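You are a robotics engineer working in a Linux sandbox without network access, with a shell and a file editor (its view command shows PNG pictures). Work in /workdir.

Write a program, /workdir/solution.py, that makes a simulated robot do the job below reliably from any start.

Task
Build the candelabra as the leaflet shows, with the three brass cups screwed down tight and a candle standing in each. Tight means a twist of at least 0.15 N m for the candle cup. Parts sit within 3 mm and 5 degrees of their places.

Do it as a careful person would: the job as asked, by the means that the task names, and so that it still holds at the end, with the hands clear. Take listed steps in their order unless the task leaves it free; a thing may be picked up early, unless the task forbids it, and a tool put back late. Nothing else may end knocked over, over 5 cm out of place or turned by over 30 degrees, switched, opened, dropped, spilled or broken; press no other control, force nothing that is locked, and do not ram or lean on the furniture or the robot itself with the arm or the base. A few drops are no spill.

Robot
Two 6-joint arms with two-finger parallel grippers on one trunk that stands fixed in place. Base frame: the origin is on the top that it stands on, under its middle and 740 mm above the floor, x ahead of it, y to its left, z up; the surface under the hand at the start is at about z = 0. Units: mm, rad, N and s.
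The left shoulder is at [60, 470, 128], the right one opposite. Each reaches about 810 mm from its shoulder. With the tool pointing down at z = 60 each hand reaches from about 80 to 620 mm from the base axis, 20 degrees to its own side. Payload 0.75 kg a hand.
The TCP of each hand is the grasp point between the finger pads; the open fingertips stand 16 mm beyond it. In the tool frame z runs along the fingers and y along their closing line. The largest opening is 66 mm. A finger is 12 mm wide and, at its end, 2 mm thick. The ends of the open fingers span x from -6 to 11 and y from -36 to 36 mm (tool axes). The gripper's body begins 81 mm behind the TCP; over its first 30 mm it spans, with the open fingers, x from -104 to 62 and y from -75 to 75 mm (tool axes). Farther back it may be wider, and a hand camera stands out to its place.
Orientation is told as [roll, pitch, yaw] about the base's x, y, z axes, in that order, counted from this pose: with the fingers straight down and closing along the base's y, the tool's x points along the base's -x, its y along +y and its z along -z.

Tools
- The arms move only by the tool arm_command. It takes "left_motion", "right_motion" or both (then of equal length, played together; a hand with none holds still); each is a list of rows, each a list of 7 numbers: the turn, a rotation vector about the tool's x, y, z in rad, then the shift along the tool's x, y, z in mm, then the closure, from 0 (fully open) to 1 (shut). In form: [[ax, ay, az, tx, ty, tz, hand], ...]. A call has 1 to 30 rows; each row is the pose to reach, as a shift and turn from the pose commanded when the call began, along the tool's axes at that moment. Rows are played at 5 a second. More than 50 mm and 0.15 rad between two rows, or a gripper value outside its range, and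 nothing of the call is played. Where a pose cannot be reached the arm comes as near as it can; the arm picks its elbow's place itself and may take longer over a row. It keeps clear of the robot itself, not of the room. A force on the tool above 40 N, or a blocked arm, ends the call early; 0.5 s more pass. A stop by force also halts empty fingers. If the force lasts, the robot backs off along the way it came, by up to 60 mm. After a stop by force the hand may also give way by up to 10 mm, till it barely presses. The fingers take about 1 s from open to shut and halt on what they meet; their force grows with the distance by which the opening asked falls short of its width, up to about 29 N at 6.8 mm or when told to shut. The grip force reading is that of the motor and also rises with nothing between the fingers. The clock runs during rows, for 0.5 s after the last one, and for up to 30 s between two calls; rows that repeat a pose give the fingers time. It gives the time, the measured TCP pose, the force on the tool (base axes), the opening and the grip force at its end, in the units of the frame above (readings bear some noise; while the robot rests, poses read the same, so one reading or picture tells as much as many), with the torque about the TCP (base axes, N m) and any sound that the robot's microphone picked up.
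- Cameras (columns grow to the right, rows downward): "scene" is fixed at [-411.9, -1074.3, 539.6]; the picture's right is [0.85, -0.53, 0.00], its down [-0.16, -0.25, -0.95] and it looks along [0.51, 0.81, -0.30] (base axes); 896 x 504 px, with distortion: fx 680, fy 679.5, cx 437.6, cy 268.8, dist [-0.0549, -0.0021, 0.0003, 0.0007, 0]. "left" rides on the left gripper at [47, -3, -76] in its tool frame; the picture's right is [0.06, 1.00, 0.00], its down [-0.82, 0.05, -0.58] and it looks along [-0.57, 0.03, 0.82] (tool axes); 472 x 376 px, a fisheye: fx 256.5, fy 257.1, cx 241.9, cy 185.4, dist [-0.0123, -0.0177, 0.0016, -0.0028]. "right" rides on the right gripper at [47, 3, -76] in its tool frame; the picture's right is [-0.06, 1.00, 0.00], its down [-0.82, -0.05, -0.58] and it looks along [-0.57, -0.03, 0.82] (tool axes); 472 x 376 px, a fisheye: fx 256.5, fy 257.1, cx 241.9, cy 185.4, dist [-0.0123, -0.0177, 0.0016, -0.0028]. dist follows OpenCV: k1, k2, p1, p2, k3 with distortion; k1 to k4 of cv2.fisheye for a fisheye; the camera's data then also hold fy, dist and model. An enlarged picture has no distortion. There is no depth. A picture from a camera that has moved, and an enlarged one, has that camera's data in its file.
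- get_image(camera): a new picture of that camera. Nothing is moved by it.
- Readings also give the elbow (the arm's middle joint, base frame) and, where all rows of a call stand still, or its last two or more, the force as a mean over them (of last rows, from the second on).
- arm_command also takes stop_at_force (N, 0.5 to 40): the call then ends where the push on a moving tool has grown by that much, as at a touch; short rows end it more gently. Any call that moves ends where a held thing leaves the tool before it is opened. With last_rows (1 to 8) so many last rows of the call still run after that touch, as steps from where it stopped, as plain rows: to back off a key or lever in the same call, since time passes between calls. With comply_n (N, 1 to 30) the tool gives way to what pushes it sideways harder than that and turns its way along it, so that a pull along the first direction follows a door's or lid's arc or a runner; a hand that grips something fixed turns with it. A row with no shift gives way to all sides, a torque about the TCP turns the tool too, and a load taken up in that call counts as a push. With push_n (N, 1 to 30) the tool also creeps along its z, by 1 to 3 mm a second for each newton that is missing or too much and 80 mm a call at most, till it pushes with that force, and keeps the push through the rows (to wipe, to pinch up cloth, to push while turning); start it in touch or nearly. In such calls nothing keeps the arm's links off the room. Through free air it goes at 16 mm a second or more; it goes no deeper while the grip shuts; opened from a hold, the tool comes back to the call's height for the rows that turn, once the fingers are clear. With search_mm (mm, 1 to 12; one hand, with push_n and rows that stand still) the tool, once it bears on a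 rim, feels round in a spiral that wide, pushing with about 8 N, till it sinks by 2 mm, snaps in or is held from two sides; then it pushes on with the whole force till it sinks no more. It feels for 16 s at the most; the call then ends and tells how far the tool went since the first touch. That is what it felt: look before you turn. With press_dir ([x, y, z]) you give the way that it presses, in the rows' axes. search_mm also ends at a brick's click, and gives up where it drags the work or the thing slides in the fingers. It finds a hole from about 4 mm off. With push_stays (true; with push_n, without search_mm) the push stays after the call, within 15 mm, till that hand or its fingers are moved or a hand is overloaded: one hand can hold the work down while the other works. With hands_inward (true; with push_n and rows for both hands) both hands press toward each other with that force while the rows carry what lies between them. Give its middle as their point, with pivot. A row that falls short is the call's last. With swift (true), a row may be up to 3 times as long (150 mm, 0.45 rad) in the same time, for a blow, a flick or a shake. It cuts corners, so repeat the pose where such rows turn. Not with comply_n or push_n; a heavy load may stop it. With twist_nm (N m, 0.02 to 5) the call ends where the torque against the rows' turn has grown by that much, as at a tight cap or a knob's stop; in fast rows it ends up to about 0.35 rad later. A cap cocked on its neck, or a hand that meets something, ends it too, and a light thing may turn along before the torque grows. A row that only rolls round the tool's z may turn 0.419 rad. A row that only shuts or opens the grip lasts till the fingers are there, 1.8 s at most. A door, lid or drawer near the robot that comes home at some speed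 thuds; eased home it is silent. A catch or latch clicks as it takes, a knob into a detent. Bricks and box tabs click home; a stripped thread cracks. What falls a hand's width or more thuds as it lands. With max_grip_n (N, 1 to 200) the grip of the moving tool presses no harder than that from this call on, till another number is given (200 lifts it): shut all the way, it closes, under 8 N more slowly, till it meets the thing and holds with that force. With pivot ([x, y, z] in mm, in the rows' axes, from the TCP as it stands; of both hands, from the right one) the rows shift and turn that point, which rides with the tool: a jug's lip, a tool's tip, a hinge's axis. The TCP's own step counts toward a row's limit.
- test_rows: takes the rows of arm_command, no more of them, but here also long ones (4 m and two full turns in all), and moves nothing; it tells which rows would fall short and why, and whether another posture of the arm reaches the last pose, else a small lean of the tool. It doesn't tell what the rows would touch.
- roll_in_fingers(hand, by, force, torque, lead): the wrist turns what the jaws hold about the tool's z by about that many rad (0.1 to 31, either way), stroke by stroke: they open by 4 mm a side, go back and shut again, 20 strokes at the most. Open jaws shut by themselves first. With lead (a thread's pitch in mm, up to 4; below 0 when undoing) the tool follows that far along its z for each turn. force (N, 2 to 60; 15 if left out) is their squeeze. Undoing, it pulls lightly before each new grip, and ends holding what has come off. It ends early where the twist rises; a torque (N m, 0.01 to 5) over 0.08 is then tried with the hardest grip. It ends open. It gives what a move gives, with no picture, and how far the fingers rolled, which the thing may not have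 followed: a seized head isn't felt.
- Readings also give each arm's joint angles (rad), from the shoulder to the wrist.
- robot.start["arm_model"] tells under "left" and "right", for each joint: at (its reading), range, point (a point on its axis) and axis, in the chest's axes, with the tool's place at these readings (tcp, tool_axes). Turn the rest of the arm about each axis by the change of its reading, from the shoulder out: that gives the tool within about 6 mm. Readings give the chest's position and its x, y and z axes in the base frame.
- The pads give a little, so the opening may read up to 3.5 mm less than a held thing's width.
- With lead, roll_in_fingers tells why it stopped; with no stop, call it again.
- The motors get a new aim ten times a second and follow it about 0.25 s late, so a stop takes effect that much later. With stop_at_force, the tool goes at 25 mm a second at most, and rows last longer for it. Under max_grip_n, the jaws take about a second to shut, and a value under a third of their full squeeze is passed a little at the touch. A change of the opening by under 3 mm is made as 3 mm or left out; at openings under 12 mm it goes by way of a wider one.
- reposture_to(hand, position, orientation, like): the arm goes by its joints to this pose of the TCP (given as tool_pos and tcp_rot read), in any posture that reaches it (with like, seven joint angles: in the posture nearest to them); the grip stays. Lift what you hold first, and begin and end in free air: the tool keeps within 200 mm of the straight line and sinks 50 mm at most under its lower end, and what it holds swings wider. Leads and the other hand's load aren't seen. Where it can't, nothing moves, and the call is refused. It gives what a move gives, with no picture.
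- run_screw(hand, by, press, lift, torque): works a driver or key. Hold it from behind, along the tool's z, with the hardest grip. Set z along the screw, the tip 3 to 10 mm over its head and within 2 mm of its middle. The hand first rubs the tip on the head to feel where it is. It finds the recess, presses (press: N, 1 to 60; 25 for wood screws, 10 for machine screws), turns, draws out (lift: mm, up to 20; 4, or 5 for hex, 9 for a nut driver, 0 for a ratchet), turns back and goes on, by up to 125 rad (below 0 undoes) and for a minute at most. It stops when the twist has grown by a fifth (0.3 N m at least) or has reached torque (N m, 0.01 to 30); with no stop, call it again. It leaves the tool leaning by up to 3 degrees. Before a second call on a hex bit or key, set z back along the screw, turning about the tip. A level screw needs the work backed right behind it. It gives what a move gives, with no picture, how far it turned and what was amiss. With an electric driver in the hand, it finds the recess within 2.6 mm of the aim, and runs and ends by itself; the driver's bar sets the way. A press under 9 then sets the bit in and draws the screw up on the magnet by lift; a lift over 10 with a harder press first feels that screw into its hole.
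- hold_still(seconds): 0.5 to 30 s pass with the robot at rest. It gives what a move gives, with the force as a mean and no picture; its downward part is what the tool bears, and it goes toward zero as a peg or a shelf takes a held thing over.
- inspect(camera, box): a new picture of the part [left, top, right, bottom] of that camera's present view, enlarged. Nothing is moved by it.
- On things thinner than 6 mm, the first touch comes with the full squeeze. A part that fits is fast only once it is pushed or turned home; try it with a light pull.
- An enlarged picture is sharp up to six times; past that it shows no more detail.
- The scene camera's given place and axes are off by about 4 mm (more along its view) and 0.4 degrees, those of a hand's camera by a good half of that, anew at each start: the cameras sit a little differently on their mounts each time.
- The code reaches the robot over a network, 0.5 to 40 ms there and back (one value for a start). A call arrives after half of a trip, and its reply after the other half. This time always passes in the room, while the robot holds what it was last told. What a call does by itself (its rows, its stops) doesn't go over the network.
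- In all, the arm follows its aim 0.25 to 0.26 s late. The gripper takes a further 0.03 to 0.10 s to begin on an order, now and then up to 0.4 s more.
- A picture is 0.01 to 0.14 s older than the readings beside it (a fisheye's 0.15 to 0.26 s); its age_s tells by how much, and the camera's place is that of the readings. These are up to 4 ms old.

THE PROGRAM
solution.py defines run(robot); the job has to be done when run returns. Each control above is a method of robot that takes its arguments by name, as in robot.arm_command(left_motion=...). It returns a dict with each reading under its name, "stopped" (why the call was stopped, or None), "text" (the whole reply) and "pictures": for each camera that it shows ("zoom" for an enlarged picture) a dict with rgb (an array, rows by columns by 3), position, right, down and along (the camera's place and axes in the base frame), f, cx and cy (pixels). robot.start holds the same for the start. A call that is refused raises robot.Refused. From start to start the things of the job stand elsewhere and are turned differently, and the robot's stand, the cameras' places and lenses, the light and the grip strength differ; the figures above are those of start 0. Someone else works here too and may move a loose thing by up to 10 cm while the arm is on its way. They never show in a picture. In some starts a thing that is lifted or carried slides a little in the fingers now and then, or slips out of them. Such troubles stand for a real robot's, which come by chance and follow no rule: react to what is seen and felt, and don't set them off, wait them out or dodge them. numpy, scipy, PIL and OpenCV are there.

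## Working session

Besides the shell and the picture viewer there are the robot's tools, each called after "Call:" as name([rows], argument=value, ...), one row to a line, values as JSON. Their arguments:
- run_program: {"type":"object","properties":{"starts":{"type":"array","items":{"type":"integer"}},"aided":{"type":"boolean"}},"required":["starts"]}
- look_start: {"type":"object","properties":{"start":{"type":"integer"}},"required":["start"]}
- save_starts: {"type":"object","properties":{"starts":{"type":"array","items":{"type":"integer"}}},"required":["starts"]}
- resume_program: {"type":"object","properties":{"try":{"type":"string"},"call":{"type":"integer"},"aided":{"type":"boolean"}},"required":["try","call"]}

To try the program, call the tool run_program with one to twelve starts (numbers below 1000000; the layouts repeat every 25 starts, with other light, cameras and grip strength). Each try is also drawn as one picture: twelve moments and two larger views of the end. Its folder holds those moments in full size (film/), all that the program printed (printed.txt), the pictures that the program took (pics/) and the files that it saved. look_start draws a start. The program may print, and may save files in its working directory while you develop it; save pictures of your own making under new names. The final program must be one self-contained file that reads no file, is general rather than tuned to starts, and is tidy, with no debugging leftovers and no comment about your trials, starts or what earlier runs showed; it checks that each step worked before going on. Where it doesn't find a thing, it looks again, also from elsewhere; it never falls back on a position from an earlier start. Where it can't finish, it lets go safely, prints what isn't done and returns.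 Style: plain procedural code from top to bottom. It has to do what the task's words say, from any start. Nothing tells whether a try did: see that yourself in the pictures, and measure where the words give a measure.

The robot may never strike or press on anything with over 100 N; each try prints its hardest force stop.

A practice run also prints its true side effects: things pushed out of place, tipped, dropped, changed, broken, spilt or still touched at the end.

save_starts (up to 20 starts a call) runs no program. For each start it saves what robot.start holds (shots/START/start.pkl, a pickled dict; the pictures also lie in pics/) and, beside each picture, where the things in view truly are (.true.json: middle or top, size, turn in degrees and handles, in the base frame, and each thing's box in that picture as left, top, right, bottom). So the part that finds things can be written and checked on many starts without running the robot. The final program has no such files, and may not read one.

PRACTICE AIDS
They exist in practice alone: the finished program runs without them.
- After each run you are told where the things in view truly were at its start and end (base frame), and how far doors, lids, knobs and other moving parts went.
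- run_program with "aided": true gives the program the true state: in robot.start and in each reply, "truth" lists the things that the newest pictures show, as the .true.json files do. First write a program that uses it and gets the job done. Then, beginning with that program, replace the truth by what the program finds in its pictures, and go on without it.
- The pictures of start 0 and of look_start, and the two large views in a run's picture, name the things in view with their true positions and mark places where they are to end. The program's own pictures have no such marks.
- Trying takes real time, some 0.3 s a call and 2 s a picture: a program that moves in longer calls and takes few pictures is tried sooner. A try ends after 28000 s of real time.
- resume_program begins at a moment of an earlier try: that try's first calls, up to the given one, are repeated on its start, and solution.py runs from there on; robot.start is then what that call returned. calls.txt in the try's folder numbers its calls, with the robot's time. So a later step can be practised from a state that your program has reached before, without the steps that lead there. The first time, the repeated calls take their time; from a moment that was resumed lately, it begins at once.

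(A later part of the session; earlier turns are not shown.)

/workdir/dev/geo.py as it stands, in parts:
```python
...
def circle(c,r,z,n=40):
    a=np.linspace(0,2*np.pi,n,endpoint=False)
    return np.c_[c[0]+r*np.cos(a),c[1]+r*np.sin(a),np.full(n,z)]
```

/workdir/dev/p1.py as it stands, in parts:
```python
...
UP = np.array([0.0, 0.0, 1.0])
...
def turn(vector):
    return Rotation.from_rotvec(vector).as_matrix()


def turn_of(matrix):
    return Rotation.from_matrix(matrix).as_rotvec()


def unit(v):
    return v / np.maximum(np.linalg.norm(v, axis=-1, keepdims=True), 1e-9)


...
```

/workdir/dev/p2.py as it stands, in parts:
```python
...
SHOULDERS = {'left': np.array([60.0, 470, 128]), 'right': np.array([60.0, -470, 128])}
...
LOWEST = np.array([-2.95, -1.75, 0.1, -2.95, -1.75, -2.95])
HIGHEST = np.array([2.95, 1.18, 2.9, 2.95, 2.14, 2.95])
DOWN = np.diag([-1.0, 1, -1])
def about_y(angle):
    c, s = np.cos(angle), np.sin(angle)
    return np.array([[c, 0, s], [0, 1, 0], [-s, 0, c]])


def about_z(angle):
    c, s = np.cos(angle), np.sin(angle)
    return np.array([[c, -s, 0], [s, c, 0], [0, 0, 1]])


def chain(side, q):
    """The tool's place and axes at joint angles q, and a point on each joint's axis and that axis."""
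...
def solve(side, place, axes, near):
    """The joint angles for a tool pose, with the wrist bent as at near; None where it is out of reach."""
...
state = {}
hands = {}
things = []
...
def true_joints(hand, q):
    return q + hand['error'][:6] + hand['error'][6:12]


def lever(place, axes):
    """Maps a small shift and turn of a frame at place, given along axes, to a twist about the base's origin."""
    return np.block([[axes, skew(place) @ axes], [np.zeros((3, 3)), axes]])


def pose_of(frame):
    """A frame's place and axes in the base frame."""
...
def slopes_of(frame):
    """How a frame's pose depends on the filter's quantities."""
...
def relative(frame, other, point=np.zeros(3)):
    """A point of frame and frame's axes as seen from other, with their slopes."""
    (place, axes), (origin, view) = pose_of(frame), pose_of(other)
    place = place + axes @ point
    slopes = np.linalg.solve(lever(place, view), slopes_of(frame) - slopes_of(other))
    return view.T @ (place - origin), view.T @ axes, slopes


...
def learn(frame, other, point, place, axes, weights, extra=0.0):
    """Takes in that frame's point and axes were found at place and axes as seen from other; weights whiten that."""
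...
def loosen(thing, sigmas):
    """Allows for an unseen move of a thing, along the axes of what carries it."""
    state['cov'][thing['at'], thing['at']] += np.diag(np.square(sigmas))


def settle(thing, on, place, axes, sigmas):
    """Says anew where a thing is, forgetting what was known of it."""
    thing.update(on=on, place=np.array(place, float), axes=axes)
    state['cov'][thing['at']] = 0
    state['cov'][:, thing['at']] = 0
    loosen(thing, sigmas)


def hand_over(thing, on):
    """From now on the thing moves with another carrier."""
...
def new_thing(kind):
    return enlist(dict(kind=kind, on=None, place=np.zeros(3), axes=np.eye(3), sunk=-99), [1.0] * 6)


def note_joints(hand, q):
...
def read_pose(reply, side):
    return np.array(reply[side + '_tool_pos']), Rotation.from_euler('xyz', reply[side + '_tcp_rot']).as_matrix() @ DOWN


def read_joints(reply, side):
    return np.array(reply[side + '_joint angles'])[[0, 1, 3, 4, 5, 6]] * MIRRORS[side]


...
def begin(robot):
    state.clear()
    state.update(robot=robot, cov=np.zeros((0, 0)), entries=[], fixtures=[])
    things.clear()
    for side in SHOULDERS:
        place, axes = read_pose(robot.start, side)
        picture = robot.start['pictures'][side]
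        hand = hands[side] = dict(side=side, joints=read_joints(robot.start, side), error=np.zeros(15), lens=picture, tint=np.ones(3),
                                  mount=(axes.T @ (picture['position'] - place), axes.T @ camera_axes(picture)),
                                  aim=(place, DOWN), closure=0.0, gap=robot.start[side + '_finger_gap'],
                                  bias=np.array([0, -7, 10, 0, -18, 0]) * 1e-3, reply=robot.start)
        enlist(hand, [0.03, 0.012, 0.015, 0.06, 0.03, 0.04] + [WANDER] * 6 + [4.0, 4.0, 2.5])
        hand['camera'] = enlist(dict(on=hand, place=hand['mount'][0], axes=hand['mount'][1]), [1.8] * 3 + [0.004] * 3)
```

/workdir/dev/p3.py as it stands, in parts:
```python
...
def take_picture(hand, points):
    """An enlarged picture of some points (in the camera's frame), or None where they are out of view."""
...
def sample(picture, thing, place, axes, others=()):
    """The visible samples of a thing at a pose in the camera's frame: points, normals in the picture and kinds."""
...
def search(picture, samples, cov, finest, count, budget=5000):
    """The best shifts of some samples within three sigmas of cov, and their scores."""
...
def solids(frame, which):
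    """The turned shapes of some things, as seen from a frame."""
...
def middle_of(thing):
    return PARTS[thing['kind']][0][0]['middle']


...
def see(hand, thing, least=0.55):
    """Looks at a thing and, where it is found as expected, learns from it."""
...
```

```bash
cd /workdir; sed -i 's/\[0.03, 0.012, 0.015, 0.06, 0.03, 0.04\]/[0.035, 0.012, 0.015, 0.08, 0.03, 0.05]/' dev/p2.py
cat > dev/p4.py <<'E'


# ---------------------------------------------------------------- room to move

def disc(origin, axis, radius, low, high):
    return [*origin, *axis, radius, low, high]


def rod_between(start, end, radius):
    return disc(start, unit(end - start), radius, -radius / 2, np.linalg.norm(end - start) + radius / 2)


def discs_of(frame, which):
    return [disc(origin, axes[:, 2], *slab) for shape, origin, axes in solids(frame, which) for slab in shape['slabs']]


def hand_balls(gap):
    """Balls (x, y, z, radius) that fill the gripper, in the tool's frame."""
    balls = [(54, 0, -86, 14), (0, 0, -125, 36), (0, 0, -165, 36), (0, 0, -200, 36)]
    balls += [(x, y, z, 24) for x, z in ((-55, -128), (-90, -120)) for y in (-14, 14)]
    balls += [(x, y, -92, 15) for x in (-16, 14) for y in range(-62, 63, 31)]
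    for sign in (1, -1):
        for z in (15, 11, 6, 0, -7, -15, -25, -37, -52):
            radius, wide = 1 + (15 - z) * 0.19, 6 + (15 - z) * 0.33
            balls += [(x * (wide - radius), sign * (gap / 2 + radius), z, radius) for x in (-1, 0, 1)]
    return np.array(balls, float)


def carried(hand):
    return [thing for thing in things if thing['on'] is hand]


def load_balls(hand):
    """Balls that cover what the hand holds, in the tool's frame."""
    balls = []
    for shape, origin, axes in solids(hand, carried(hand)):
        for radius, low, high in shape['slabs']:
            size = min(radius, 5.0)
            for z in np.arange(low + min(size, (high - low) / 2), high, 12):
                for angle in np.arange(0, 6.2, np.pi / 4 if radius > 5 else 7):
                    balls.append((*origin + axes @ [(radius - size) * np.cos(angle), (radius - size) * np.sin(angle), z], size))
    return np.array(balls).reshape(-1, 4)


def surroundings(hand, skip=()):
    """Everything that a hand must keep off, as discs."""
    discs = [disc(np.zeros(3), UP, 2000, -50, 0), disc(np.zeros(3), UP, 55, 0, 500), *state['fixtures']]
    discs += [disc(shoulder, UP, 80, -128, -35) for shoulder in SHOULDERS.values()]
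    discs += discs_of(None, [thing for thing in things if thing['on'] is not hand and not any(thing is s for s in skip)])
    for other in hands.values():
        place, axes, points, _ = chain(other['side'], other['joints'])
        discs.append(disc(points[0], UP, 55, -40, 40))
        if other is not hand:
            discs += [rod_between(points[0], points[2], 55), rod_between(points[2], points[3], 40),
                      disc(place, axes[:, 2], 62, -78, 16), disc(place, axes[:, 2], 80, -235, -78),
                      disc(place - 75 * axes[:, 0], axes[:, 2], 45, -152, -98)]
    return np.array(discs)


def gaps(balls, discs):
    offset = balls[:, None, :3] - discs[:, :3]
    height = np.einsum('bdk,dk->bd', offset, discs[:, 3:6])
    aside = np.sqrt(np.maximum(np.einsum('bdk,bdk->bd', offset, offset) - height ** 2, 0)) - discs[:, 6]
    above = np.maximum(discs[:, 7] - height, height - discs[:, 8])
    return (np.hypot(np.maximum(aside, 0), np.maximum(above, 0)) + np.minimum(np.maximum(aside, above), 0)).min(1) - balls[:, 3]


def clearance(hand, q, balls, discs):
    """The room left round a hand (with these balls) and its forearm, at joint readings q."""
    place, axes, points, _ = chain(hand['side'], true_joints(hand, q))
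    placed = np.c_[balls[:, :3] @ axes.T + place + hand['error'][12:], balls[:, 3]]
    forearm = np.c_[np.linspace(points[2], points[3], 7), np.full(7, 34)]
    return min(gaps(np.r_[placed, forearm], discs).min(), gaps(placed, np.array([rod_between(points[0], points[2], 45)])).min())


def joints_for(hand, place, axes, near=None):
    """The joint readings at which the tool truly has this pose, or None."""
    error = true_joints(hand, 0)
    q = solve(hand['side'], place - hand['error'][12:], axes, np.array([0, 0, 0, 0, 1.5, 0]) if near is None else near + error)
    return None if q is None or (q - error < LOWEST).any() or (q - error > HIGHEST).any() else q - error


def strain(q):
    """How awkward a posture is: stretched out, folded up, or with a straight or wound-up wrist."""
    if q is None:
        return np.inf
    return ((max(0, 1.0 - q[2]) * 3) ** 2 + (max(0, q[2] - 2.4) * 4) ** 2 + (max(0, 0.7 - q[4]) * 3) ** 2
            + (max(0, q[4] - 1.9) * 4) ** 2 + (q[3] / 1.2) ** 2 + (max(0, abs(q[5]) - 2) * 1.5) ** 2)


# ---------------------------------------------------------------- moving

FRICTION = np.array([6, 8, 8.5, 6, 6, 7]) * 1e-3
DEAD_BAND = np.array([1.2, 1.2, 1.5, 2, 2, 4]) * 1e-3


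class Stuck(Exception):
    """A step can't be finished."""


def take_reply(reply):
    for side, hand in hands.items():
        q = read_joints(reply, side)
        finer = solve(side, *read_pose(reply, side), q)
        note_joints(hand, q if finer is None or np.abs(finer - q).max() > 0.004 else finer)
        hand.update(reply=reply, gap=reply[side + '_finger_gap'])
    state['unsettled'] = 0.45


def reset_aim(hand):
    hand['aim'] = read_pose(hand['reply'], hand['side'])


def send(hand, poses, **options):
    """Plays commanded poses, and tells whether all were played."""
    for first in range(0, len(poses), 20):
        place, axes = hand['aim']
        part = poses[first:first + 20]
        rows = [[*map(float, turn_of(axes.T @ a)), *map(float, axes.T @ (p - place)), float(hand['closure'])] for p, a in part]
        reply = state['robot'].arm_command(**{hand['side'] + '_motion': rows}, **options)
        take_reply(reply)
        hand['aim'] = part[-1]
        trace('sent', hand, reply)  #DEV
        if reply['stopped'] or not reply['text'].startswith('t:'):
            reset_aim(hand)
            return False
    return True


def follow(hand, path, pace, touching=False, **options):
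    """Moves through joint readings at pace mm a row, leading each joint by its friction and sag."""
    side = hand['side']
    start = solve(side, *hand['aim'], hand['joints'])
    commands, last, way = [hand['joints'] if start is None else start], hand['joints'], np.zeros(6)
    for q in path:
        moves = np.abs(q - last) > DEAD_BAND
        way, last = np.where(moves, np.sign(q - last), way), np.where(moves, q, last)
        commands.append(last + hand['bias'] + FRICTION * way)
    fine = np.vstack([np.linspace(a, b, 1 + int(np.abs(b - a).max() / 0.03), endpoint=False) for a, b in zip(commands, commands[1:])] + commands[-1:])
    poses = [chain(side, q)[:2] for q in fine]
    way_along = np.cumsum([0] + [max(np.linalg.norm(b[0] - a[0]), 330 * np.linalg.norm(turn_of(a[1].T @ b[1])), 1e-6) for a, b in zip(poses, poses[1:])])
    stops = [0.0]
    while stops[-1] < way_along[-1]:
        stops.append(stops[-1] + min(pace, 6 + stops[-1], max(min(pace, 4), 0.55 * (way_along[-1] - stops[-1]))))
    done = send(hand, [chain(side, [np.interp(s, way_along, column) for column in fine.T])[:2] for s in stops[1:]], **options)
    if done and not touching:
        seen = commands[-1] - hand['joints'] - FRICTION * way
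        hand['bias'] = np.where(way != 0, np.clip(seen, -0.045, 0.045), hand['bias'])
    trace('follow', hand, path[-1], commands[-1], way, touching)  #DEV
    return done


def straight(hand, start, end, near):
    """Joint readings along a straight line between two tool poses, or None."""
    swing = turn_of(end[1] @ start[1].T)
    count = 1 + int(max(np.linalg.norm(end[0] - start[0]) / 8, np.linalg.norm(swing) / 0.05))
    path = [near]
    for part in np.arange(1, count + 1) / count:
        path.append(joints_for(hand, start[0] + (end[0] - start[0]) * part, turn(swing * part) @ start[1], path[-1]))
        if path[-1] is None or np.abs(path[-1] - path[-2]).max() > 0.5:
            return None
    return path[1:]


def glide(hand, place, axes, pace=15, **options):
    path = straight(hand, pose_of(hand), (place, axes), hand['joints'])
    if path is None:
        raise Stuck('a pose is out of reach')
    return follow(hand, path, pace, **options)


def rise(hand, height, pace=20, **options):
    """Goes straight up, as far as the arm reaches."""
    place, axes = pose_of(hand)
    for part in (1, 0.75, 0.5, 0.25):
        path = straight(hand, (place, axes), (place + UP * height * part, axes), hand['joints'])
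        if path is not None and path[-1][2] > 0.4:
            return follow(hand, path, pace, **options)
    return False


def travel(hand, goal):
    """Goes to joint readings by a way that keeps clear of everything."""
    balls, discs, start = np.r_[hand_balls(hand['gap']), load_balls(hand)], surroundings(hand), hand['joints']
    ends = [(chain(hand['side'], q)[0], clearance(hand, q, balls, discs)) for q in (start, goal)]

    def length(a, b):
        return np.linalg.norm((b - a) * [500, 450, 350, 200, 200, 100])

    def free(a, b):
        for part in sorted(np.linspace(0, 1, 3 + int(length(a, b) / 18))[1:], key=lambda p: abs(p - 0.5)):
            q = a + (b - a) * part
            place = chain(hand['side'], q)[0]
            if clearance(hand, q, balls, discs) < min(28, *[room - 2 + 0.12 * np.linalg.norm(place - end) for end, room in ends]):
                return False
        return True

    def raised(q, height):
        place, axes = chain(hand['side'], true_joints(hand, q))[:2]
        higher = joints_for(hand, place + hand['error'][12:] + UP * height, axes, q)
        return q if higher is None else higher

    random = np.random.default_rng(0)
    ways = [[]] + [[raised(start, a), raised(goal, b)] for a in (0, 40, 90, 150, 220) for b in (0, 40, 90, 150, 220)]
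    for _ in range(150):
        middle = start + (goal - start) * random.random() + random.normal(size=6) * [0.2, 0.35, 0.3, 0.2, 0.3, 0.2] - [0, 0.2, 0, 0, 0, 0]
        ways.append([raised(start, random.choice([0, 40, 100])), np.clip(middle, LOWEST, HIGHEST), raised(goal, random.choice([0, 40, 100]))])
    for way in sorted(ways, key=lambda w: sum(map(length, [start] + w, w + [goal]))):
        if all(map(free, [start] + way, way + [goal])):
            return follow(hand, way + [goal], 40)
    raise Stuck('no free way')


def set_fingers(hand, gap, **options):
    hand['closure'] = float(np.clip(1 - gap / 66, 0, 1))
    send(hand, [hand['aim']] * 2, **options)


def leaning(heading, tilt, roll=0.0):
    """Tool axes that point down, leaned by tilt toward a heading."""
    return about_z(heading) @ about_y(-tilt) @ DOWN @ about_z(roll)


def go_and_view(hand, point, distance, floor=0):
    """Brings the hand's camera to where it looks at a point from above, with the tool above a floor."""
    balls, discs = np.r_[hand_balls(hand['gap']), load_balls(hand)], surroundings(hand)
    sight = hand['camera']['axes'] @ [0, -0.34, 0.94]
    options = []
    for heading in np.arange(-2.4, 2.5, 0.3):
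        for tilt in np.arange(-0.4, 1.2, 0.15):
            for far in (1, 1.25, 1.5):
                axes = leaning(heading, tilt)
                place = point - axes @ (sight * distance * far + hand['camera']['place'])
                q = joints_for(hand, place, axes)
                if q is not None and place[2] > floor:
                    options.append((strain(q) + 2 * tilt ** 2 + 4 * (far - 1) + 0.2 * np.abs(q - hand['joints']).sum(), q))
    for _, q in sorted(options, key=lambda option: option[0])[:150]:
        if clearance(hand, q, balls, discs) > 30:
            return travel(hand, q)
    return False


def park(hand):
    side = 1 if hand['side'] == 'left' else -1
    travel(hand, joints_for(hand, np.array([270, 400.0 * side, 330]), leaning(-0.3 * side, 0.2)))
E
cat > dev/p5.py <<'E'


# ---------------------------------------------------------------- finding things

# How high a kind's underside may lie while it waits, and what it rests on (radius, top over that underside).
RESTS = {'foot': (0, []), 'stem': (12, [(90, 0)]), 'collar': (12, [(90, 0)]), 'arm': (40, [(10, 0), (120, -28)]),
         'pan': (12, [(70, 0)]), 'cup': (12, [(70, 0)]), 'candle': (8, [(36, 22)])}


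def overlaps(thing):
    """Whether a thing's believed place is taken by another thing."""
    discs = discs_of(None, [other for other in things if other is not thing])
    place, axes = pose_of(thing)
    return bool(discs) and gaps(np.array([[*place + axes @ middle_of(thing), 9]]), np.array(discs))[0] < 0


def candidates(hand, picture, thing, around, reach):
    """Where in a picture a thing may stand, within reach of a point: (score, place, axes), best first."""
    origin, view = pose_of(hand['camera'])
    tile = min(reach, 70)
    spread = view.T @ np.diag([tile / 3, tile / 3, 7]) ** 2 @ view
    found = []
    for dx in np.arange(tile - reach, reach, 2 * tile):
        for dy in np.arange(tile - reach, reach, 2 * tile):
            for yaw in np.arange(0, np.pi, np.pi / 14) if thing['kind'] == 'arm' else [0]:
                place, axes = np.array([around[0] + dx, around[1] + dy, RESTS[thing['kind']][0]]), about_z(yaw)
                samples = sample(picture, thing, view.T @ (place - origin), view.T @ axes)
                if len(samples[0]) > 25:
                    shifts, scores = search(picture, samples, spread, 3.0 if thing['kind'] in ('arm', 'foot') else 1.0, 3, 1500 if thing['kind'] == 'arm' else 6000)
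                    found += [(score, place + view @ shift, axes) for shift, score in zip(shifts, scores)]
    return sorted(found, key=lambda option: -option[0])


def spot(hand, thing, options):
    """Checks likely places of a thing in enlarged pictures, and keeps the first that holds."""
    origin, view = pose_of(hand['camera'])
    tried = []
    while options and options[0][0] > 0.2 and len(tried) < 5:
        score, place, axes = options.pop(0)
        settle(thing, None, place, axes, [1e-3] * 3 + [0.003, 0.003, 0.12])
        if overlaps(thing) or any(np.linalg.norm((place - other)[:2]) < 8 for other in tried):
            continue
        tried.append(place)
        sideways = view @ np.diag([3, 3, 8]) ** 2 @ view.T
        known = state['cov'].copy()
        move = np.eye(len(known))
        move[thing['at'].start:thing['at'].start + 3] = np.linalg.solve(lever(place, np.eye(3)), slopes_of(hand['camera']))[:3]
        state['cov'] = move @ known @ move.T
        state['cov'][thing['at'], thing['at']][:3, :3] += sideways
        trace('note', f'try {thing["kind"]} {score:.2f} at {place.round()}')  #DEV
        if see(hand, thing) or see(hand, thing):
            height = np.eye(1, 6, 2) / (0.3 if thing['kind'] == 'foot' else 12)
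            learn(thing, None, np.zeros(3), thing['place'] * [1, 1, 0] + UP * RESTS[thing['kind']][0], thing['axes'], height)
            return True
    return False


def wide_picture(hand):
    return take_picture(hand, np.array([[-1.0, 0, 1], [1, 0, 1], [0, -0.9, 1], [0, 0.45, 1]]))


def survey(hand, wanted, stations):
    """Looks from one station after another until all wanted kinds are found."""
    wanted = list(wanted)
    for station in stations:
        if not wanted:
            break
        if not go_and_view(hand, np.array([*station, 0.0]), 370, 290):
            continue
        picture = wide_picture(hand)
        for thing in things:
            if np.linalg.norm(pose_of(thing)[0][:2] - station) < 160:
                see(hand, thing)
        for kind in dict.fromkeys(wanted):
            options = None
            while kind in wanted:
                thing = state.pop('spare', None) or new_thing(kind)
                thing.update(kind=kind, sunk=30 if kind == 'candle' else -99)
                options = candidates(hand, picture, thing, station, 140) if options is None else options
                if not spot(hand, thing, options):
                    state['spare'] = thing
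                    break
                things.append(thing)
                wanted.remove(kind)
    return wanted
E
cat > dev/dbg.py <<'E'


# ---------------------------------------------------------------- DEV
import pickle
np.set_printoptions(precision=1, suppress=True, linewidth=200)
DEV = dict(n=0, follow=[], views=[], pics=True, truth=None, t=0)
NAMES = {'candelabra foot': ('foot', 83), 'china stem': ('stem', 37.5), 'brass collar': ('collar', 7), 'brass arm': ('arm', 2), 'drip pan': ('pan', 6.5), 'candle cup': ('cup', 18), 'dinner candle': ('candle', 70)}


def truth_of(thing):
    place, axes = pose_of(thing)
    best = None
    for t in DEV['truth'] or []:
        if NAMES.get(t['name'], (0,))[0] == thing['kind']:
            d = place + axes[:, 2] * NAMES[t['name']][1] - t['centre']
            if best is None or np.linalg.norm(d) < np.linalg.norm(best[0]):
                best = d, t
    return '' if best is None else f" err{best[0]} true{best[1]['centre']} tilt{best[1].get('tilt')} yaw{best[1].get('yaw')}"


def trace(what, *a):
    if what == 'note':
        print(f"[{DEV['t']:.0f}]", *a)
    if what == 'sent':
        hand, reply = a
        DEV['t'] = reply['t']
        if reply['stopped'] or not reply['text'].startswith('t:'):
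            print(f"[{DEV['t']:.0f}] !!", reply['stopped'], '|', reply['text'].split('\nt:')[0][:500])
    if what == 'follow':
        hand, goal, cmd, way, touching = a
        DEV['follow'].append((hand['side'], DEV['t'], goal, cmd, way, hand['joints'].copy(), touching, len(carried(hand))))
    if what == 'see':
        hand, thing, picture, found, good = a
        DEV['n'] += 1
        place, axes = pose_of(thing)
        s = f"[{DEV['t']:.0f}]  see#{DEV['n']} {hand['side'][0]} {thing['kind']} {'ok' if good else 'NO'}"
        if found:
            s += f" q{found['quality']:.2f} s{found['surprise']:.0f} sh{found['share']:.1f} mv{found['move'][:3]}{np.degrees(found['move'][3:])} d{np.linalg.norm(found['place']):.0f}"
        print(s + truth_of(thing))
        if picture and DEV['pics']:
            im = picture['rgb'].copy()
            im[~picture['clear']] = im[~picture['clear']] // 2 + np.uint8([0, 0, 40])
            for u, h in zip(found['at'], found['hits']) if found else ():
                cv2.circle(im, tuple(np.int32(u * 16)), 14, (0, 255, 0) if h > .5 else (255, 0, 0), -1, cv2.LINE_AA, 4)
            cv2.imwrite(f"v{DEV['n']:03d}.jpg", im[::-1, ::-1, ::-1])
            if found:
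                DEV['views'].append(dict(n=DEV['n'], kind=thing['kind'], side=hand['side'], held=thing['on'] is hand, good=good, tint=hand['tint'], sunk=thing['sunk'],
                                         pic=dict(f=picture['f'], cx=picture['cx'], cy=picture['cy'], png=cv2.imencode('.png', picture['rgb'])[1]),
                                         place=found['place'] - found['axes'] @ middle_of(thing), axes=found['axes'], quality=found['quality'],
                                         others=[(o['kind'], *relative(o, hand['camera'])[:2]) for o in things if o is not thing]))


class Spy:
    def __init__(self, robot):
        self.robot, self.start, self.Refused = robot, robot.start, robot.Refused
        DEV['truth'] = robot.start.get('truth')

    def __getattr__(self, name):
        def call(**k):
            r = getattr(self.robot, name)(**k)
            if r.get('truth'):
                DEV['truth'] = r['truth']
            return r
        return call


def dev_save():
    pickle.dump(dict(follow=DEV['follow'], views=DEV['views']), open('dev.pkl', 'wb'))
    for side, hand in hands.items():
        print(side, 'offsets', hand['error'][:6] * 1e3, hand['error'][12:], 'cam', hand['camera']['place'] - hand['mount'][0], 'bias', hand['bias'] * 1e3)
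    for thing in things:
        place, axes = pose_of(thing)
        print(thing['kind'], place, np.degrees(axes[:2, 2]))
E
cat > dev/x1.py <<'E'


def run(robot):
    begin(Spy(robot))
    try:
        left, right = hands['left'], hands['right']
        for hand in (left, right):
            rise(hand, 320 - pose_of(hand)[0][2])
        park(right)
        print('missing', survey(left, ['foot'], [(260, 120), (330, 60), (180, 120), (260, 220)]))
        print('missing', survey(left, ['pan'] * 3 + ['cup'] * 3, [(260, 360), (300, 430), (200, 330), (200, 460)]))
        park(left)
        print('missing', survey(right, ['stem', 'arm', 'collar'] + ['candle'] * 3, [(260, -290), (370, -310), (200, -350), (300, -180)]))
    finally:
        dev_save()
E
cat > dev/build.sh <<'E'
#!/bin/bash
# build.sh X : development build with dev/X.py as the job
cd /workdir; cat dev/p1.py dev/p2.py dev/p3.py dev/p4.py dev/p5.py $(ls dev/p6.py 2>/dev/null) dev/dbg.py dev/$1.py > solution.py; python3 -m py_compile solution.py
E
chmod +x dev/build.sh; dev/build.sh x1
```

```text
(no output)
```

Call:
run_program(starts=[10], aided=true)

```text
start 10: the program ran to its end; ended at 30 s after 33 calls; force stops 0; side effects: none; picture: runs/011_start10/film.png
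truly, at the start (base frame, mm): candelabra foot middle [300.0, 95.0, 83.0], turned -95.0 degrees; china stem middle [245.0, -250.0, 50.0], turned 180.0 degrees; brass collar middle [252.0, -307.0, 19.0], turned 171.0 degrees; brass arm middle [320.0, -310.0, 42.0], turned -90.0 degrees; drip pan middle [248.0, 435.0, 19.0], turned 180.0 degrees; dinner candle middle [415.0, -285.0, 78.0], turned 180.0 degrees; drip pan middle [275.0, 343.0, 19.0], turned -178.0 degrees; dinner candle middle [415.0, -345.0, 78.0], turned 180.0 degrees; drip pan middle [248.0, 265.0, 19.0], turned 180.0 degrees; dinner candle middle [415.0, -405.0, 78.0], turned 180.0 degrees; candle cup middle [332.0, 435.0, 30.0], turned 180.0 degrees; candle cup middle [332.0, 350.0, 30.0], turned 180.0 degrees; candle cup middle [332.0, 265.0, 30.0], turned 180.0 degrees; leaflet middle [647.0, 382.0, 133.0], turned -90.0 degrees
truly, at the end (base frame, mm): candelabra foot middle [300.0, 95.0, 83.0], turned -95.0 degrees; china stem middle [245.0, -250.0, 50.0], turned 180.0 degrees; brass collar middle [252.0, -307.0, 19.0], turned 171.0 degrees; brass arm middle [320.0, -310.0, 42.0], turned -90.0 degrees; drip pan middle [248.0, 435.0, 19.0], turned 180.0 degrees; dinner candle middle [415.0, -285.0, 78.0], turned 180.0 degrees; drip pan middle [275.0, 343.0, 19.0], turned -178.0 degrees; dinner candle middle [415.0, -345.0, 78.0], turned 180.0 degrees; drip pan middle [248.0, 265.0, 19.0], turned 180.0 degrees; dinner candle middle [415.0, -405.0, 78.0], turned 180.0 degrees; candle cup middle [332.0, 435.0, 30.0], turned 180.0 degrees; candle cup middle [332.0, 350.0, 30.0], turned 180.0 degrees; candle cup middle [332.0, 265.0, 30.0], turned 180.0 degrees; jar medallion middle [210.0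, 650.0, 16.0], turned -90.0 degrees; brass bridge middle [120.0, 650.0, 24.0], turned -90.0 degrees; leaflet middle [647.0, 382.0, 133.0], turned -90.0 degrees
q0.73 s1 sh1.0 mv[-0.4  2.7 -3.3][ 0.1 -1.4  1.6] d425 err[  2.4 -16.1   0.4] true[320.0, -310.0, 42.0] tilt0 yaw-90.0
[23] try collar 0.56 at [ 255. -322.   14.]
[23]  see#12 r collar ok q0.92 s0 sh1.0 mv[ 1.   1.6 -0.4][-0.1  0.  -0. ] d433 err[  3.2 -14.7   1.8] true[252.0, -307.0, 19.0] tilt0 yaw171.0
[23] try candle 0.61 at [ 406. -366.   12.]
[23]  see#13 r candle ok q0.87 s3 sh0.8 mv[-4.3  4.5  0.3][-0.7  7.3 -7.4] d443 err[ -8.6 -20.6   4.5] true[415.0, -345.0, 78.0] tilt0 yaw180.0
[23] try candle 0.42 at [ 227. -269.    5.]
[23]  see#14 r candle NO q0.05 s5 sh1.0 mv[-7.8  1.1 13. ][0. 0. 0.] d409 err[-187.8   15.7   -2.9] true[415.0, -285.0, 78.0] tilt0 yaw180.0
[23]  see#15 r candle NO q0.05 s4 sh1.0 mv[-6.5  1.5 14.6][ 0. -0.  0.] d411 err[-187.8   15.7   -2.9] true[415.0, -285.0, 78.0] tilt0 yaw180.0
[29]  see#16 r stem ok q0.72 s1 sh1.0 mv[ 4.   0.2 -2.2][ 0.   1.9 -1.8] d396 err[ 11.8 -17.7   0.2] true[245.0, -250.0, 50.0] tilt0 yaw180.0
[29]  see#17 r arm ok q0.83 s0 sh1.0 mv[-0.  -0.2  0.2][-0.   0.   0.1] d387 err[  3.9 -17.2   2.8] true[320.0, -310.0, 42.0] tilt0 yaw-90.0
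[29]  see#18 r collar ok q0.94 s0 sh1.0 mv[ 0.1 -0.  -0.2][-0.  0. -0.] d408 err[  4.6 -14.7   2.1] true[252.0, -307.0, 19.0] tilt0 yaw171.0
[29]  see#19 r candle ok q0.92 s1 sh1.0 mv[-1.5 -0.1  7.9][-0.1 -3.3  3.2] d403 err[ -1.4 -22.2   7. ] true[415.0, -345.0, 78.0] tilt0 yaw180.0
[29] try candle 0.82 at [ 426. -301.    4.]
[29]  see#20 r candle ok q0.90 s1 sh1.0 mv[-0.6 -0.6 -9.1][-0. -0. -0.] d418 err[ 11.2 -16.5  -4.4] true[415.0, -285.0, 78.0] tilt0 yaw180.0
[29] try candle 0.74 at [ 417. -427.    6.]
[29]  see#21 r candle ok q0.94 s0 sh0.9 mv[ 0.9  2.2 -2.8][-0.  0.  0.] d399 err[  2.3 -22.4  -2.3] true[415.0, -405.0, 78.0] tilt0 yaw180.0
missing []
left offsets [-2.4  1.6  3.5 65.9  5.3  5.4] [ 0.   0.  -0.2] cam [ 0.  -0.   0.1] bias [-11.3  -8.5  12.9  10.8 -12.5 -13.3]
right offsets [ -5.2   1.7   2.1 -99.6   3.5 -61.4] [ 0.   0.  -0.5] cam [-0.4  0.4  0.2] bias [ 19.3 -15.2  18.9 -10.3 -15.7   8.7]
foot [305.3 101.   -0. ] [0. 0.]
pan [249.8 271.1  10.9] [-0. -0.]
pan [251.5 441.1  11. ] [-0. -0.]
pan [277.  349.1  10.7] [-0. -0.]
cup [331.5 270.3  16.4] [0. 0.]
cup [333.2 354.7  14.5] [-0.  0.]
cup [332.6 437.9  17.6] [ 0. -0.]
stem [ 250.  -265.4   14.5] [-0.  0.]
arm [ 322.8 -328.3   43.1] [ 0. -0.]
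collar [ 255.6 -322.7   14.6] [-0. -0.]
candle [ 417.7 -366.6   10.5] [0. 0.]
candle [ 421.  -305.7    8.9] [-0.  0.]
candle [ 416.6 -427.     8.9] [ 0. -0.]
```

```bash
cd /workdir; ls runs | tail -1
```

```text
011_start10
```

```bash
cd /workdir; python3 - <<'E'
s=open('dev/dbg.py').read()
s=s.replace("DEV = dict(n=0,","LOG = open('log.txt', 'w', buffering=1)\n\n\ndef log(*a):\n    print(*a, file=LOG)\n\n\nDEV = dict(n=0,")
a=s.index('def truth_of'); s=s[:a]+s[a:].replace('print(','log(')
open('dev/dbg.py','w').write(s)
s=open('dev/p4.py').read()
a=s.index('def go_and_view'); b=s.index('def park')
s=s[:a]+'''def go_and_view(hand, point, distance, floor=0, wish=(0.0, 0.0, 0.0)):
    """Brings the hand's camera to where it sees a point, with the tool above a floor and near a wished heading, tilt and roll."""
    balls, discs = np.r_[hand_balls(hand['gap']), load_balls(hand)], surroundings(hand)
    sight = hand['camera']['axes'] @ [0, -0.34, 0.94]
    outward = np.arctan2(*(point - SHOULDERS[hand['side']])[1::-1])
    options = []
    for aside in np.arange(-1.8, 1.9, 0.3):
        for tilt in np.arange(-0.45, 1.25, 0.15):
            for far in (1, 1.25, 1.5):
                axes = leaning(outward + aside, tilt, wish[2])
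                place = point - axes @ (sight * distance * far + hand['camera']['place'])
                q = joints_for(hand, place, axes)
                if q is not None and place[2] > floor:
                    options.append((strain(q) + 1.5 * (aside - wish[0]) ** 2 + 3 * (tilt - wish[1]) ** 2 + 4 * (far - 1), q))
    for _, q in sorted(options, key=lambda option: option[0])[:150]:
        if clearance(hand, q, balls, discs) > 30:
            return travel(hand, q)
    return False


'''+s[b:]
open('dev/p4.py','w').write(s)
s=open('dev/p5.py').read()
s=s.replace("go_and_view(hand, np.array([*station, 0.0]), 370, 290)","go_and_view(hand, np.array([*station, 0.0]), 370, 290, (0.5 * np.sign(station[1]), -0.2, 0))")
s+='''

def near(point, reach):
    return [thing for thing in things if thing['on'] is None and np.linalg.norm((pose_of(thing)[0] - point)[:2]) < reach]


def calibrate(hand, point, floor, wishes):
    """Looks at the things round a point from several postures, which shows how the arm differs from its readings."""
    for wish in wishes:
        if go_and_view(hand, point, 250, floor, wish):
            for thing in near(point, 140):
                see(hand, thing)


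def note_rests():
    """Adds what the waiting things stand on to the obstacles."""
    for thing in things:
        state['fixtures'] += [disc(pose_of(thing)[0], UP, radius, -60, top) for radius, top in RESTS[thing['kind']][1]]
'''
open('dev/p5.py','w').write(s)
E
cat > dev/p6.py <<'E'


# ---------------------------------------------------------------- taking and placing

# For each kind: its width, how high on it the pads bear, how far beyond the TCP on the fingers, and the tool's tilts.
GRIPS = {'foot': (8, 135, 5, (0, 0.2, 0.4, 0.6)), 'stem': (52, 36, 3, (0.45, 0.6, 0.75)), 'collar': (28, 8.5, 11.5, (0.3, 0.45, 0.6)),
         'arm': (26, 19, 5, (0.3, 0.45, 0.6)), 'pan': (52, 10, 11, (0,)), 'cup': (29, 24, 6, (0,)), 'candle': (21, 72, 3, (0.7, 0.85, 1.0))}
SPINS = [about_z(angle) for angle in np.arange(0, 2 * np.pi, np.pi / 16)]


def tool_for(hold, place, axes):
    """The tool pose that brings a thing with this hold (its pose in the tool's frame) to a place and axes."""
    tool = axes @ hold[1].T
    return place - tool @ hold[0], tool


def hold_of(thing):
    return thing['place'], thing['axes']


def open_gap(thing):
    return min(66, GRIPS[thing['kind']][0] + 16)


def best_placing(hand, thing, hold, places, spins):
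    """The cost and the thing's axes with which the hand best serves all these places."""
    balls, discs = hand_balls(open_gap(thing)), surroundings(hand, [thing])
    options = []
    for axes in spins:
        postures = [joints_for(hand, *tool_for(hold, place, axes)) for place in places]
        options.append((max(map(strain, postures)), axes, postures))
    best = np.inf, None
    for cost, axes, postures in sorted(options, key=lambda option: option[0]):
        if cost >= best[0]:
            break
        room = min(clearance(hand, q, balls, discs) for q in postures)
        if room > 0.5 and cost + 6 / (room + 1) < best[0]:
            best = cost + 6 / (room + 1), axes
    return best


def plan_grip(hand, thing, places, spins, avoid=()):
    """The hold with which the hand can both take a thing and bring it to the places."""
    _, height, depth, tilts = GRIPS[thing['kind']]
    place, axes = pose_of(thing)
    balls, discs = hand_balls(open_gap(thing)), surroundings(hand)
    above_tips = balls[balls[:, 2] < -5]
    best = np.inf, None
    for tilt in tilts:
        placing = None
        for heading in np.arange(0, 2 * np.pi, np.pi / 12):
            grip = leaning(heading, tilt).T
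            hold = UP * depth - grip @ UP * height, grip
            tcp, tool = tool_for(hold, place, axes)
            postures = [joints_for(hand, tcp - tool[:, 2] * back, tool) for back in (0, 25, 60)]
            cost = max(map(strain, postures)) + sum(4 * (tool[:, 1] @ other) ** 8 for other in avoid)
            if cost >= best[0] or min(clearance(hand, q, balls, discs) for q in postures) < -1.5:
                continue
            room = min(clearance(hand, q, above_tips, discs) for q in postures)
            if placing is None or thing['kind'] == 'arm':
                placing = best_placing(hand, thing, hold, places, spins)[0]
            if room > 2 and cost + 15 / room + placing < best[0]:
                best = cost + 15 / room + placing, hold
    trace('note', f'grip {thing["kind"]} cost {best[0]:.1f}', best[1] and np.degrees(np.arccos(-best[1][1][2, 2])))  #DEV
    return best[1]


def home_in(hand, goal, tolerance, tries=5):
    """Glides to a tool pose (given by a function, as the belief may change) till it is within a tolerance."""
    for _ in range(tries):
        glide(hand, *goal())
        (place, axes), (wanted, wanted_axes) = pose_of(hand), goal()
        trace('note', '   home', place - wanted, np.degrees(turn_of(axes @ wanted_axes.T)))  #DEV
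        if np.linalg.norm((place - wanted) * [1, 1, 0.6]) < tolerance:
            return True
    return False


def take(hand, thing, places, spins):
    """Takes a thing and lifts it clear of its rest."""
    width = GRIPS[thing['kind']][0]
    hold = plan_grip(hand, thing, places, spins)
    if hold is None:
        raise Stuck('no grip')

    def goal(back):
        tcp, tool = tool_for(hold, *pose_of(thing))
        return tcp - tool[:, 2] * back, tool

    set_fingers(hand, open_gap(thing))
    travel(hand, joints_for(hand, *goal(60)))
    if not see(hand, thing):
        raise Stuck('not seen')
    home_in(hand, lambda: goal(28), 2, 2)
    if not see(hand, thing):
        raise Stuck('not seen')
    home_in(hand, lambda: goal(0), 1.2, 3)
    see(hand, thing)
    home_in(hand, lambda: goal(0), 1.2, 3)
    set_fingers(hand, 0)
    trace('note', 'gap', hand['gap'], hand['reply'][hand['side'] + '_grip_force'])  #DEV
    hand_over(thing, hand)
    loosen(thing, [0.7, 1.5, 0.7, 0.012, 0.012, 0.012])
    see(hand, thing)
    trace('note', 'hold', thing['place'] - hold[0], np.degrees(turn_of(thing['axes'] @ hold[1].T)))  #DEV
    rise(hand, 30, 8)
    loosen(thing, [0.7, 0.3, 1.0, 0.01, 0.03, 0.01])
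    thing['sunk'] = -99
    see(hand, thing)
    trace('note', 'hold', thing['place'] - hold[0], np.degrees(turn_of(thing['axes'] @ hold[1].T)))  #DEV


def let_go(hand, thing, on):
    hand_over(thing, on)
    set_fingers(hand, open_gap(thing) - 4)
    place, axes = pose_of(hand)
    glide(hand, place - axes[:, 2] * 45, axes)


def bring_foot(hand, foot, spot):
    """Carries the foot by its rod, just clear of the table, to where both hands reach it."""
    take(hand, foot, [spot, spot + UP * 20], SPINS)
    axes = best_placing(hand, foot, hold_of(foot), [spot, spot + UP * 20], SPINS)[1]
    glide(hand, *tool_for(hold_of(foot), spot + UP * 15, axes), 25)
    home_in(hand, lambda: tool_for(hold_of(foot), spot + UP * 6, axes), 2, 2)
    glide(hand, *tool_for(hold_of(foot), spot - UP * 2, axes), 4, touching=True)
    let_go(hand, foot, None)
    settle(foot, None, foot['place'] * [1, 1, 0], axes, [4, 4, 0.2, 0.002, 0.002, 0.01])
    see(hand, foot)


def stack():
    """The things that make up the candelabra so far, from the foot up."""
    def root(thing):
        return thing if thing['on'] is None or 'joints' in thing['on'] else root(thing['on'])
    return [thing for thing in state['built'] if root(thing)['kind'] == 'foot']


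def lower_onto(hand, thing, host, seat, tip, spins):
    """Brings the held thing over a seat of the host and lowers it over the tip that stands this high above the seat."""
    def point(height):
        place, axes = pose_of(host)
        return place + axes @ (seat + UP * height)

    axes = best_placing(hand, thing, hold_of(thing), [point(0), point(tip + 30)], spins)[1]
    if axes is None:
        raise Stuck('no way to place it')

    def goal(height):
        return tool_for(hold_of(thing), point(height), axes)

    def offset():
        place, turned, slopes = relative(thing, host)
        trace('note', '  offset', place - seat, np.degrees(turned[:2, 2]), 'sd', np.sqrt(np.diag(slopes @ state['cov'] @ slopes.T))[:3], hand['reply'][hand['side'] + '_ft_force'])  #DEV
        return place - seat

    def look():
        for other in stack():
            see(hand, other)
        see(hand, thing)

    travel(hand, joints_for(hand, *goal(tip + 30)))
    loosen(thing, [0.5, 0.2, 0.5, 0.005, 0.02, 0.005])
    look()
    for attempt in range(4):
        glide(hand, *goal(tip + 12))
        look()
        for _ in range(5):
            glide(hand, *goal(tip + 4))
            if np.linalg.norm(offset()[:2]) < 0.9:
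                break
        look()
        offset()
        entered = max(0, tip - 9)
        glide(hand, *goal(entered), 4, touching=True)
        offset()
        loosen(thing, [1, 0.3, 1, 0.01, 0.04, 0.01])
        look()
        if offset()[2] < tip - 4:
            break
    else:
        raise Stuck('it does not go on')
    for height in np.linspace(entered, 4, 2 + int(entered / 40))[1:] if entered > 8 else ():
        glide(hand, *goal(height), 8)
        offset()
    glide(hand, *goal(-1.5), 4, touching=True)
    offset()
    return axes


def fit_part(hand, thing, host, seat, tip, spins):
    place, axes = pose_of(host)
    take(hand, thing, [place + axes @ (seat + UP * height) for height in (0, tip + 30)], spins)
    axes = lower_onto(hand, thing, host, seat, tip, spins)
    let_go(hand, thing, host)
    settle(thing, host, seat, pose_of(host)[1].T @ axes, [0.6, 0.6, 1.5, 0.008, 0.008, 0.1])
    loosen(state['built'][0], [1.5, 1.5, 0, 0, 0, 0.01])
    state['built'].append(thing)
    for other in stack():
        see(hand, other)
    trace('note', 'placed', thing['kind'], thing['place'] - seat, np.degrees(thing['axes'][:2, 2]))  #DEV
E
cat > dev/x1.py <<'E'


def of_kind(kind):
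    return [thing for thing in things if thing['kind'] == kind]


def run(robot):
    begin(Spy(robot))
    try:
        left, right = hands['left'], hands['right']
        for hand in (left, right):
            rise(hand, 320 - pose_of(hand)[0][2])
        park(right)
        print('missing', survey(left, ['foot'], [(260, 120), (330, 60), (180, 120), (260, 220)]))
        foot = things[0]
        state['built'] = [foot]
        print('missing', survey(left, ['pan'] * 3 + ['cup'] * 3, [(260, 360), (300, 430), (200, 330), (200, 460)]))
        calibrate(left, np.mean([pose_of(t)[0] for t in things[1:]], 0), 285, [(0, 0, 1.4), (0, 0, -1.4)])
        calibrate(left, pose_of(foot)[0] + UP * 60, 230, [(0.6, 0.5, 0), (-0.6, 0.5, 0), (0, 0, 1.4)])
        spot = np.array([262.0, 45, 0])
        bring_foot(left, foot, spot)
        park(left)
        print('missing', survey(right, ['stem', 'arm', 'collar'] + ['candle'] * 3, [(260, -290), (370, -310), (200, -350), (300, -180)]))
        stem, collar, arm = (of_kind(k)[0] for k in ('stem', 'collar', 'arm'))
        calibrate(right, pose_of(arm)[0], 200, [(0, 0, 1.4), (0, 0, -1.4), (0.8, 0.6, 0)])
        calibrate(right, pose_of(foot)[0] + UP * 60, 200, [(0.6, 0.6, 0), (-0.6, 0.6, 0)])
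        note_rests()
        fit_part(right, stem, foot, UP * 34, 132, SPINS)
        fit_part(right, collar, foot, UP * 109, 57, SPINS)
        fit_part(right, arm, foot, UP * 123, 43, [about_z(0.44), about_z(0.44 + np.pi)])
        park(right)
    finally:
        dev_save()
E
dev/build.sh x1
```

```text
(no output)
```

Call:
run_program(starts=[10], aided=true)

```text
start 10: the program ran to its end; ended at 255 s after 238 calls; force stops 0; side effects: none; picture: runs/012_start10/film.png
truly, at the start (base frame, mm): candelabra foot middle [300.0, 95.0, 83.0], turned -95.0 degrees; china stem middle [245.0, -250.0, 50.0], turned 180.0 degrees; brass collar middle [252.0, -307.0, 19.0], turned 171.0 degrees; brass arm middle [320.0, -310.0, 42.0], turned -90.0 degrees; drip pan middle [248.0, 435.0, 19.0], turned 180.0 degrees; dinner candle middle [415.0, -285.0, 78.0], turned 180.0 degrees; drip pan middle [275.0, 343.0, 19.0], turned -178.0 degrees; dinner candle middle [415.0, -345.0, 78.0], turned 180.0 degrees; drip pan middle [248.0, 265.0, 19.0], turned 180.0 degrees; dinner candle middle [415.0, -405.0, 78.0], turned 180.0 degrees; candle cup middle [332.0, 435.0, 30.0], turned 180.0 degrees; candle cup middle [332.0, 350.0, 30.0], turned 180.0 degrees; candle cup middle [332.0, 265.0, 30.0], turned 180.0 degrees; leaflet middle [647.0, 382.0, 133.0], turned -90.0 degrees
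truly, at the end (base frame, mm): candelabra foot middle [262.0, 40.0, 83.0], turned -93.0 degrees; china stem middle [261.0, 39.0, 72.0], turned -129.0 degrees; brass collar middle [261.0, 39.0, 116.0], turned -95.0 degrees; brass arm middle [261.0, 40.0, 125.0], turned 32.0 degrees; drip pan middle [248.0, 435.0, 19.0], turned 180.0 degrees; dinner candle middle [415.0, -285.0, 78.0], turned 180.0 degrees; drip pan middle [275.0, 343.0, 19.0], turned -178.0 degrees; dinner candle middle [415.0, -345.0, 78.0], turned 180.0 degrees; drip pan middle [248.0, 265.0, 19.0], turned 180.0 degrees; dinner candle middle [415.0, -405.0, 78.0], turned 180.0 degrees; candle cup middle [332.0, 435.0, 30.0], turned 180.0 degrees; candle cup middle [332.0, 350.0, 30.0], turned 180.0 degrees; candle cup middle [332.0, 265.0, 30.0], turned 180.0 degrees; jar medallion middle [210.0, 650.0, 16.0], turned -90.0 degrees; brass bridge middle [120.0, 650.0, 24.0], turned -90.0 degrees
missing []
missing []
missing []
```

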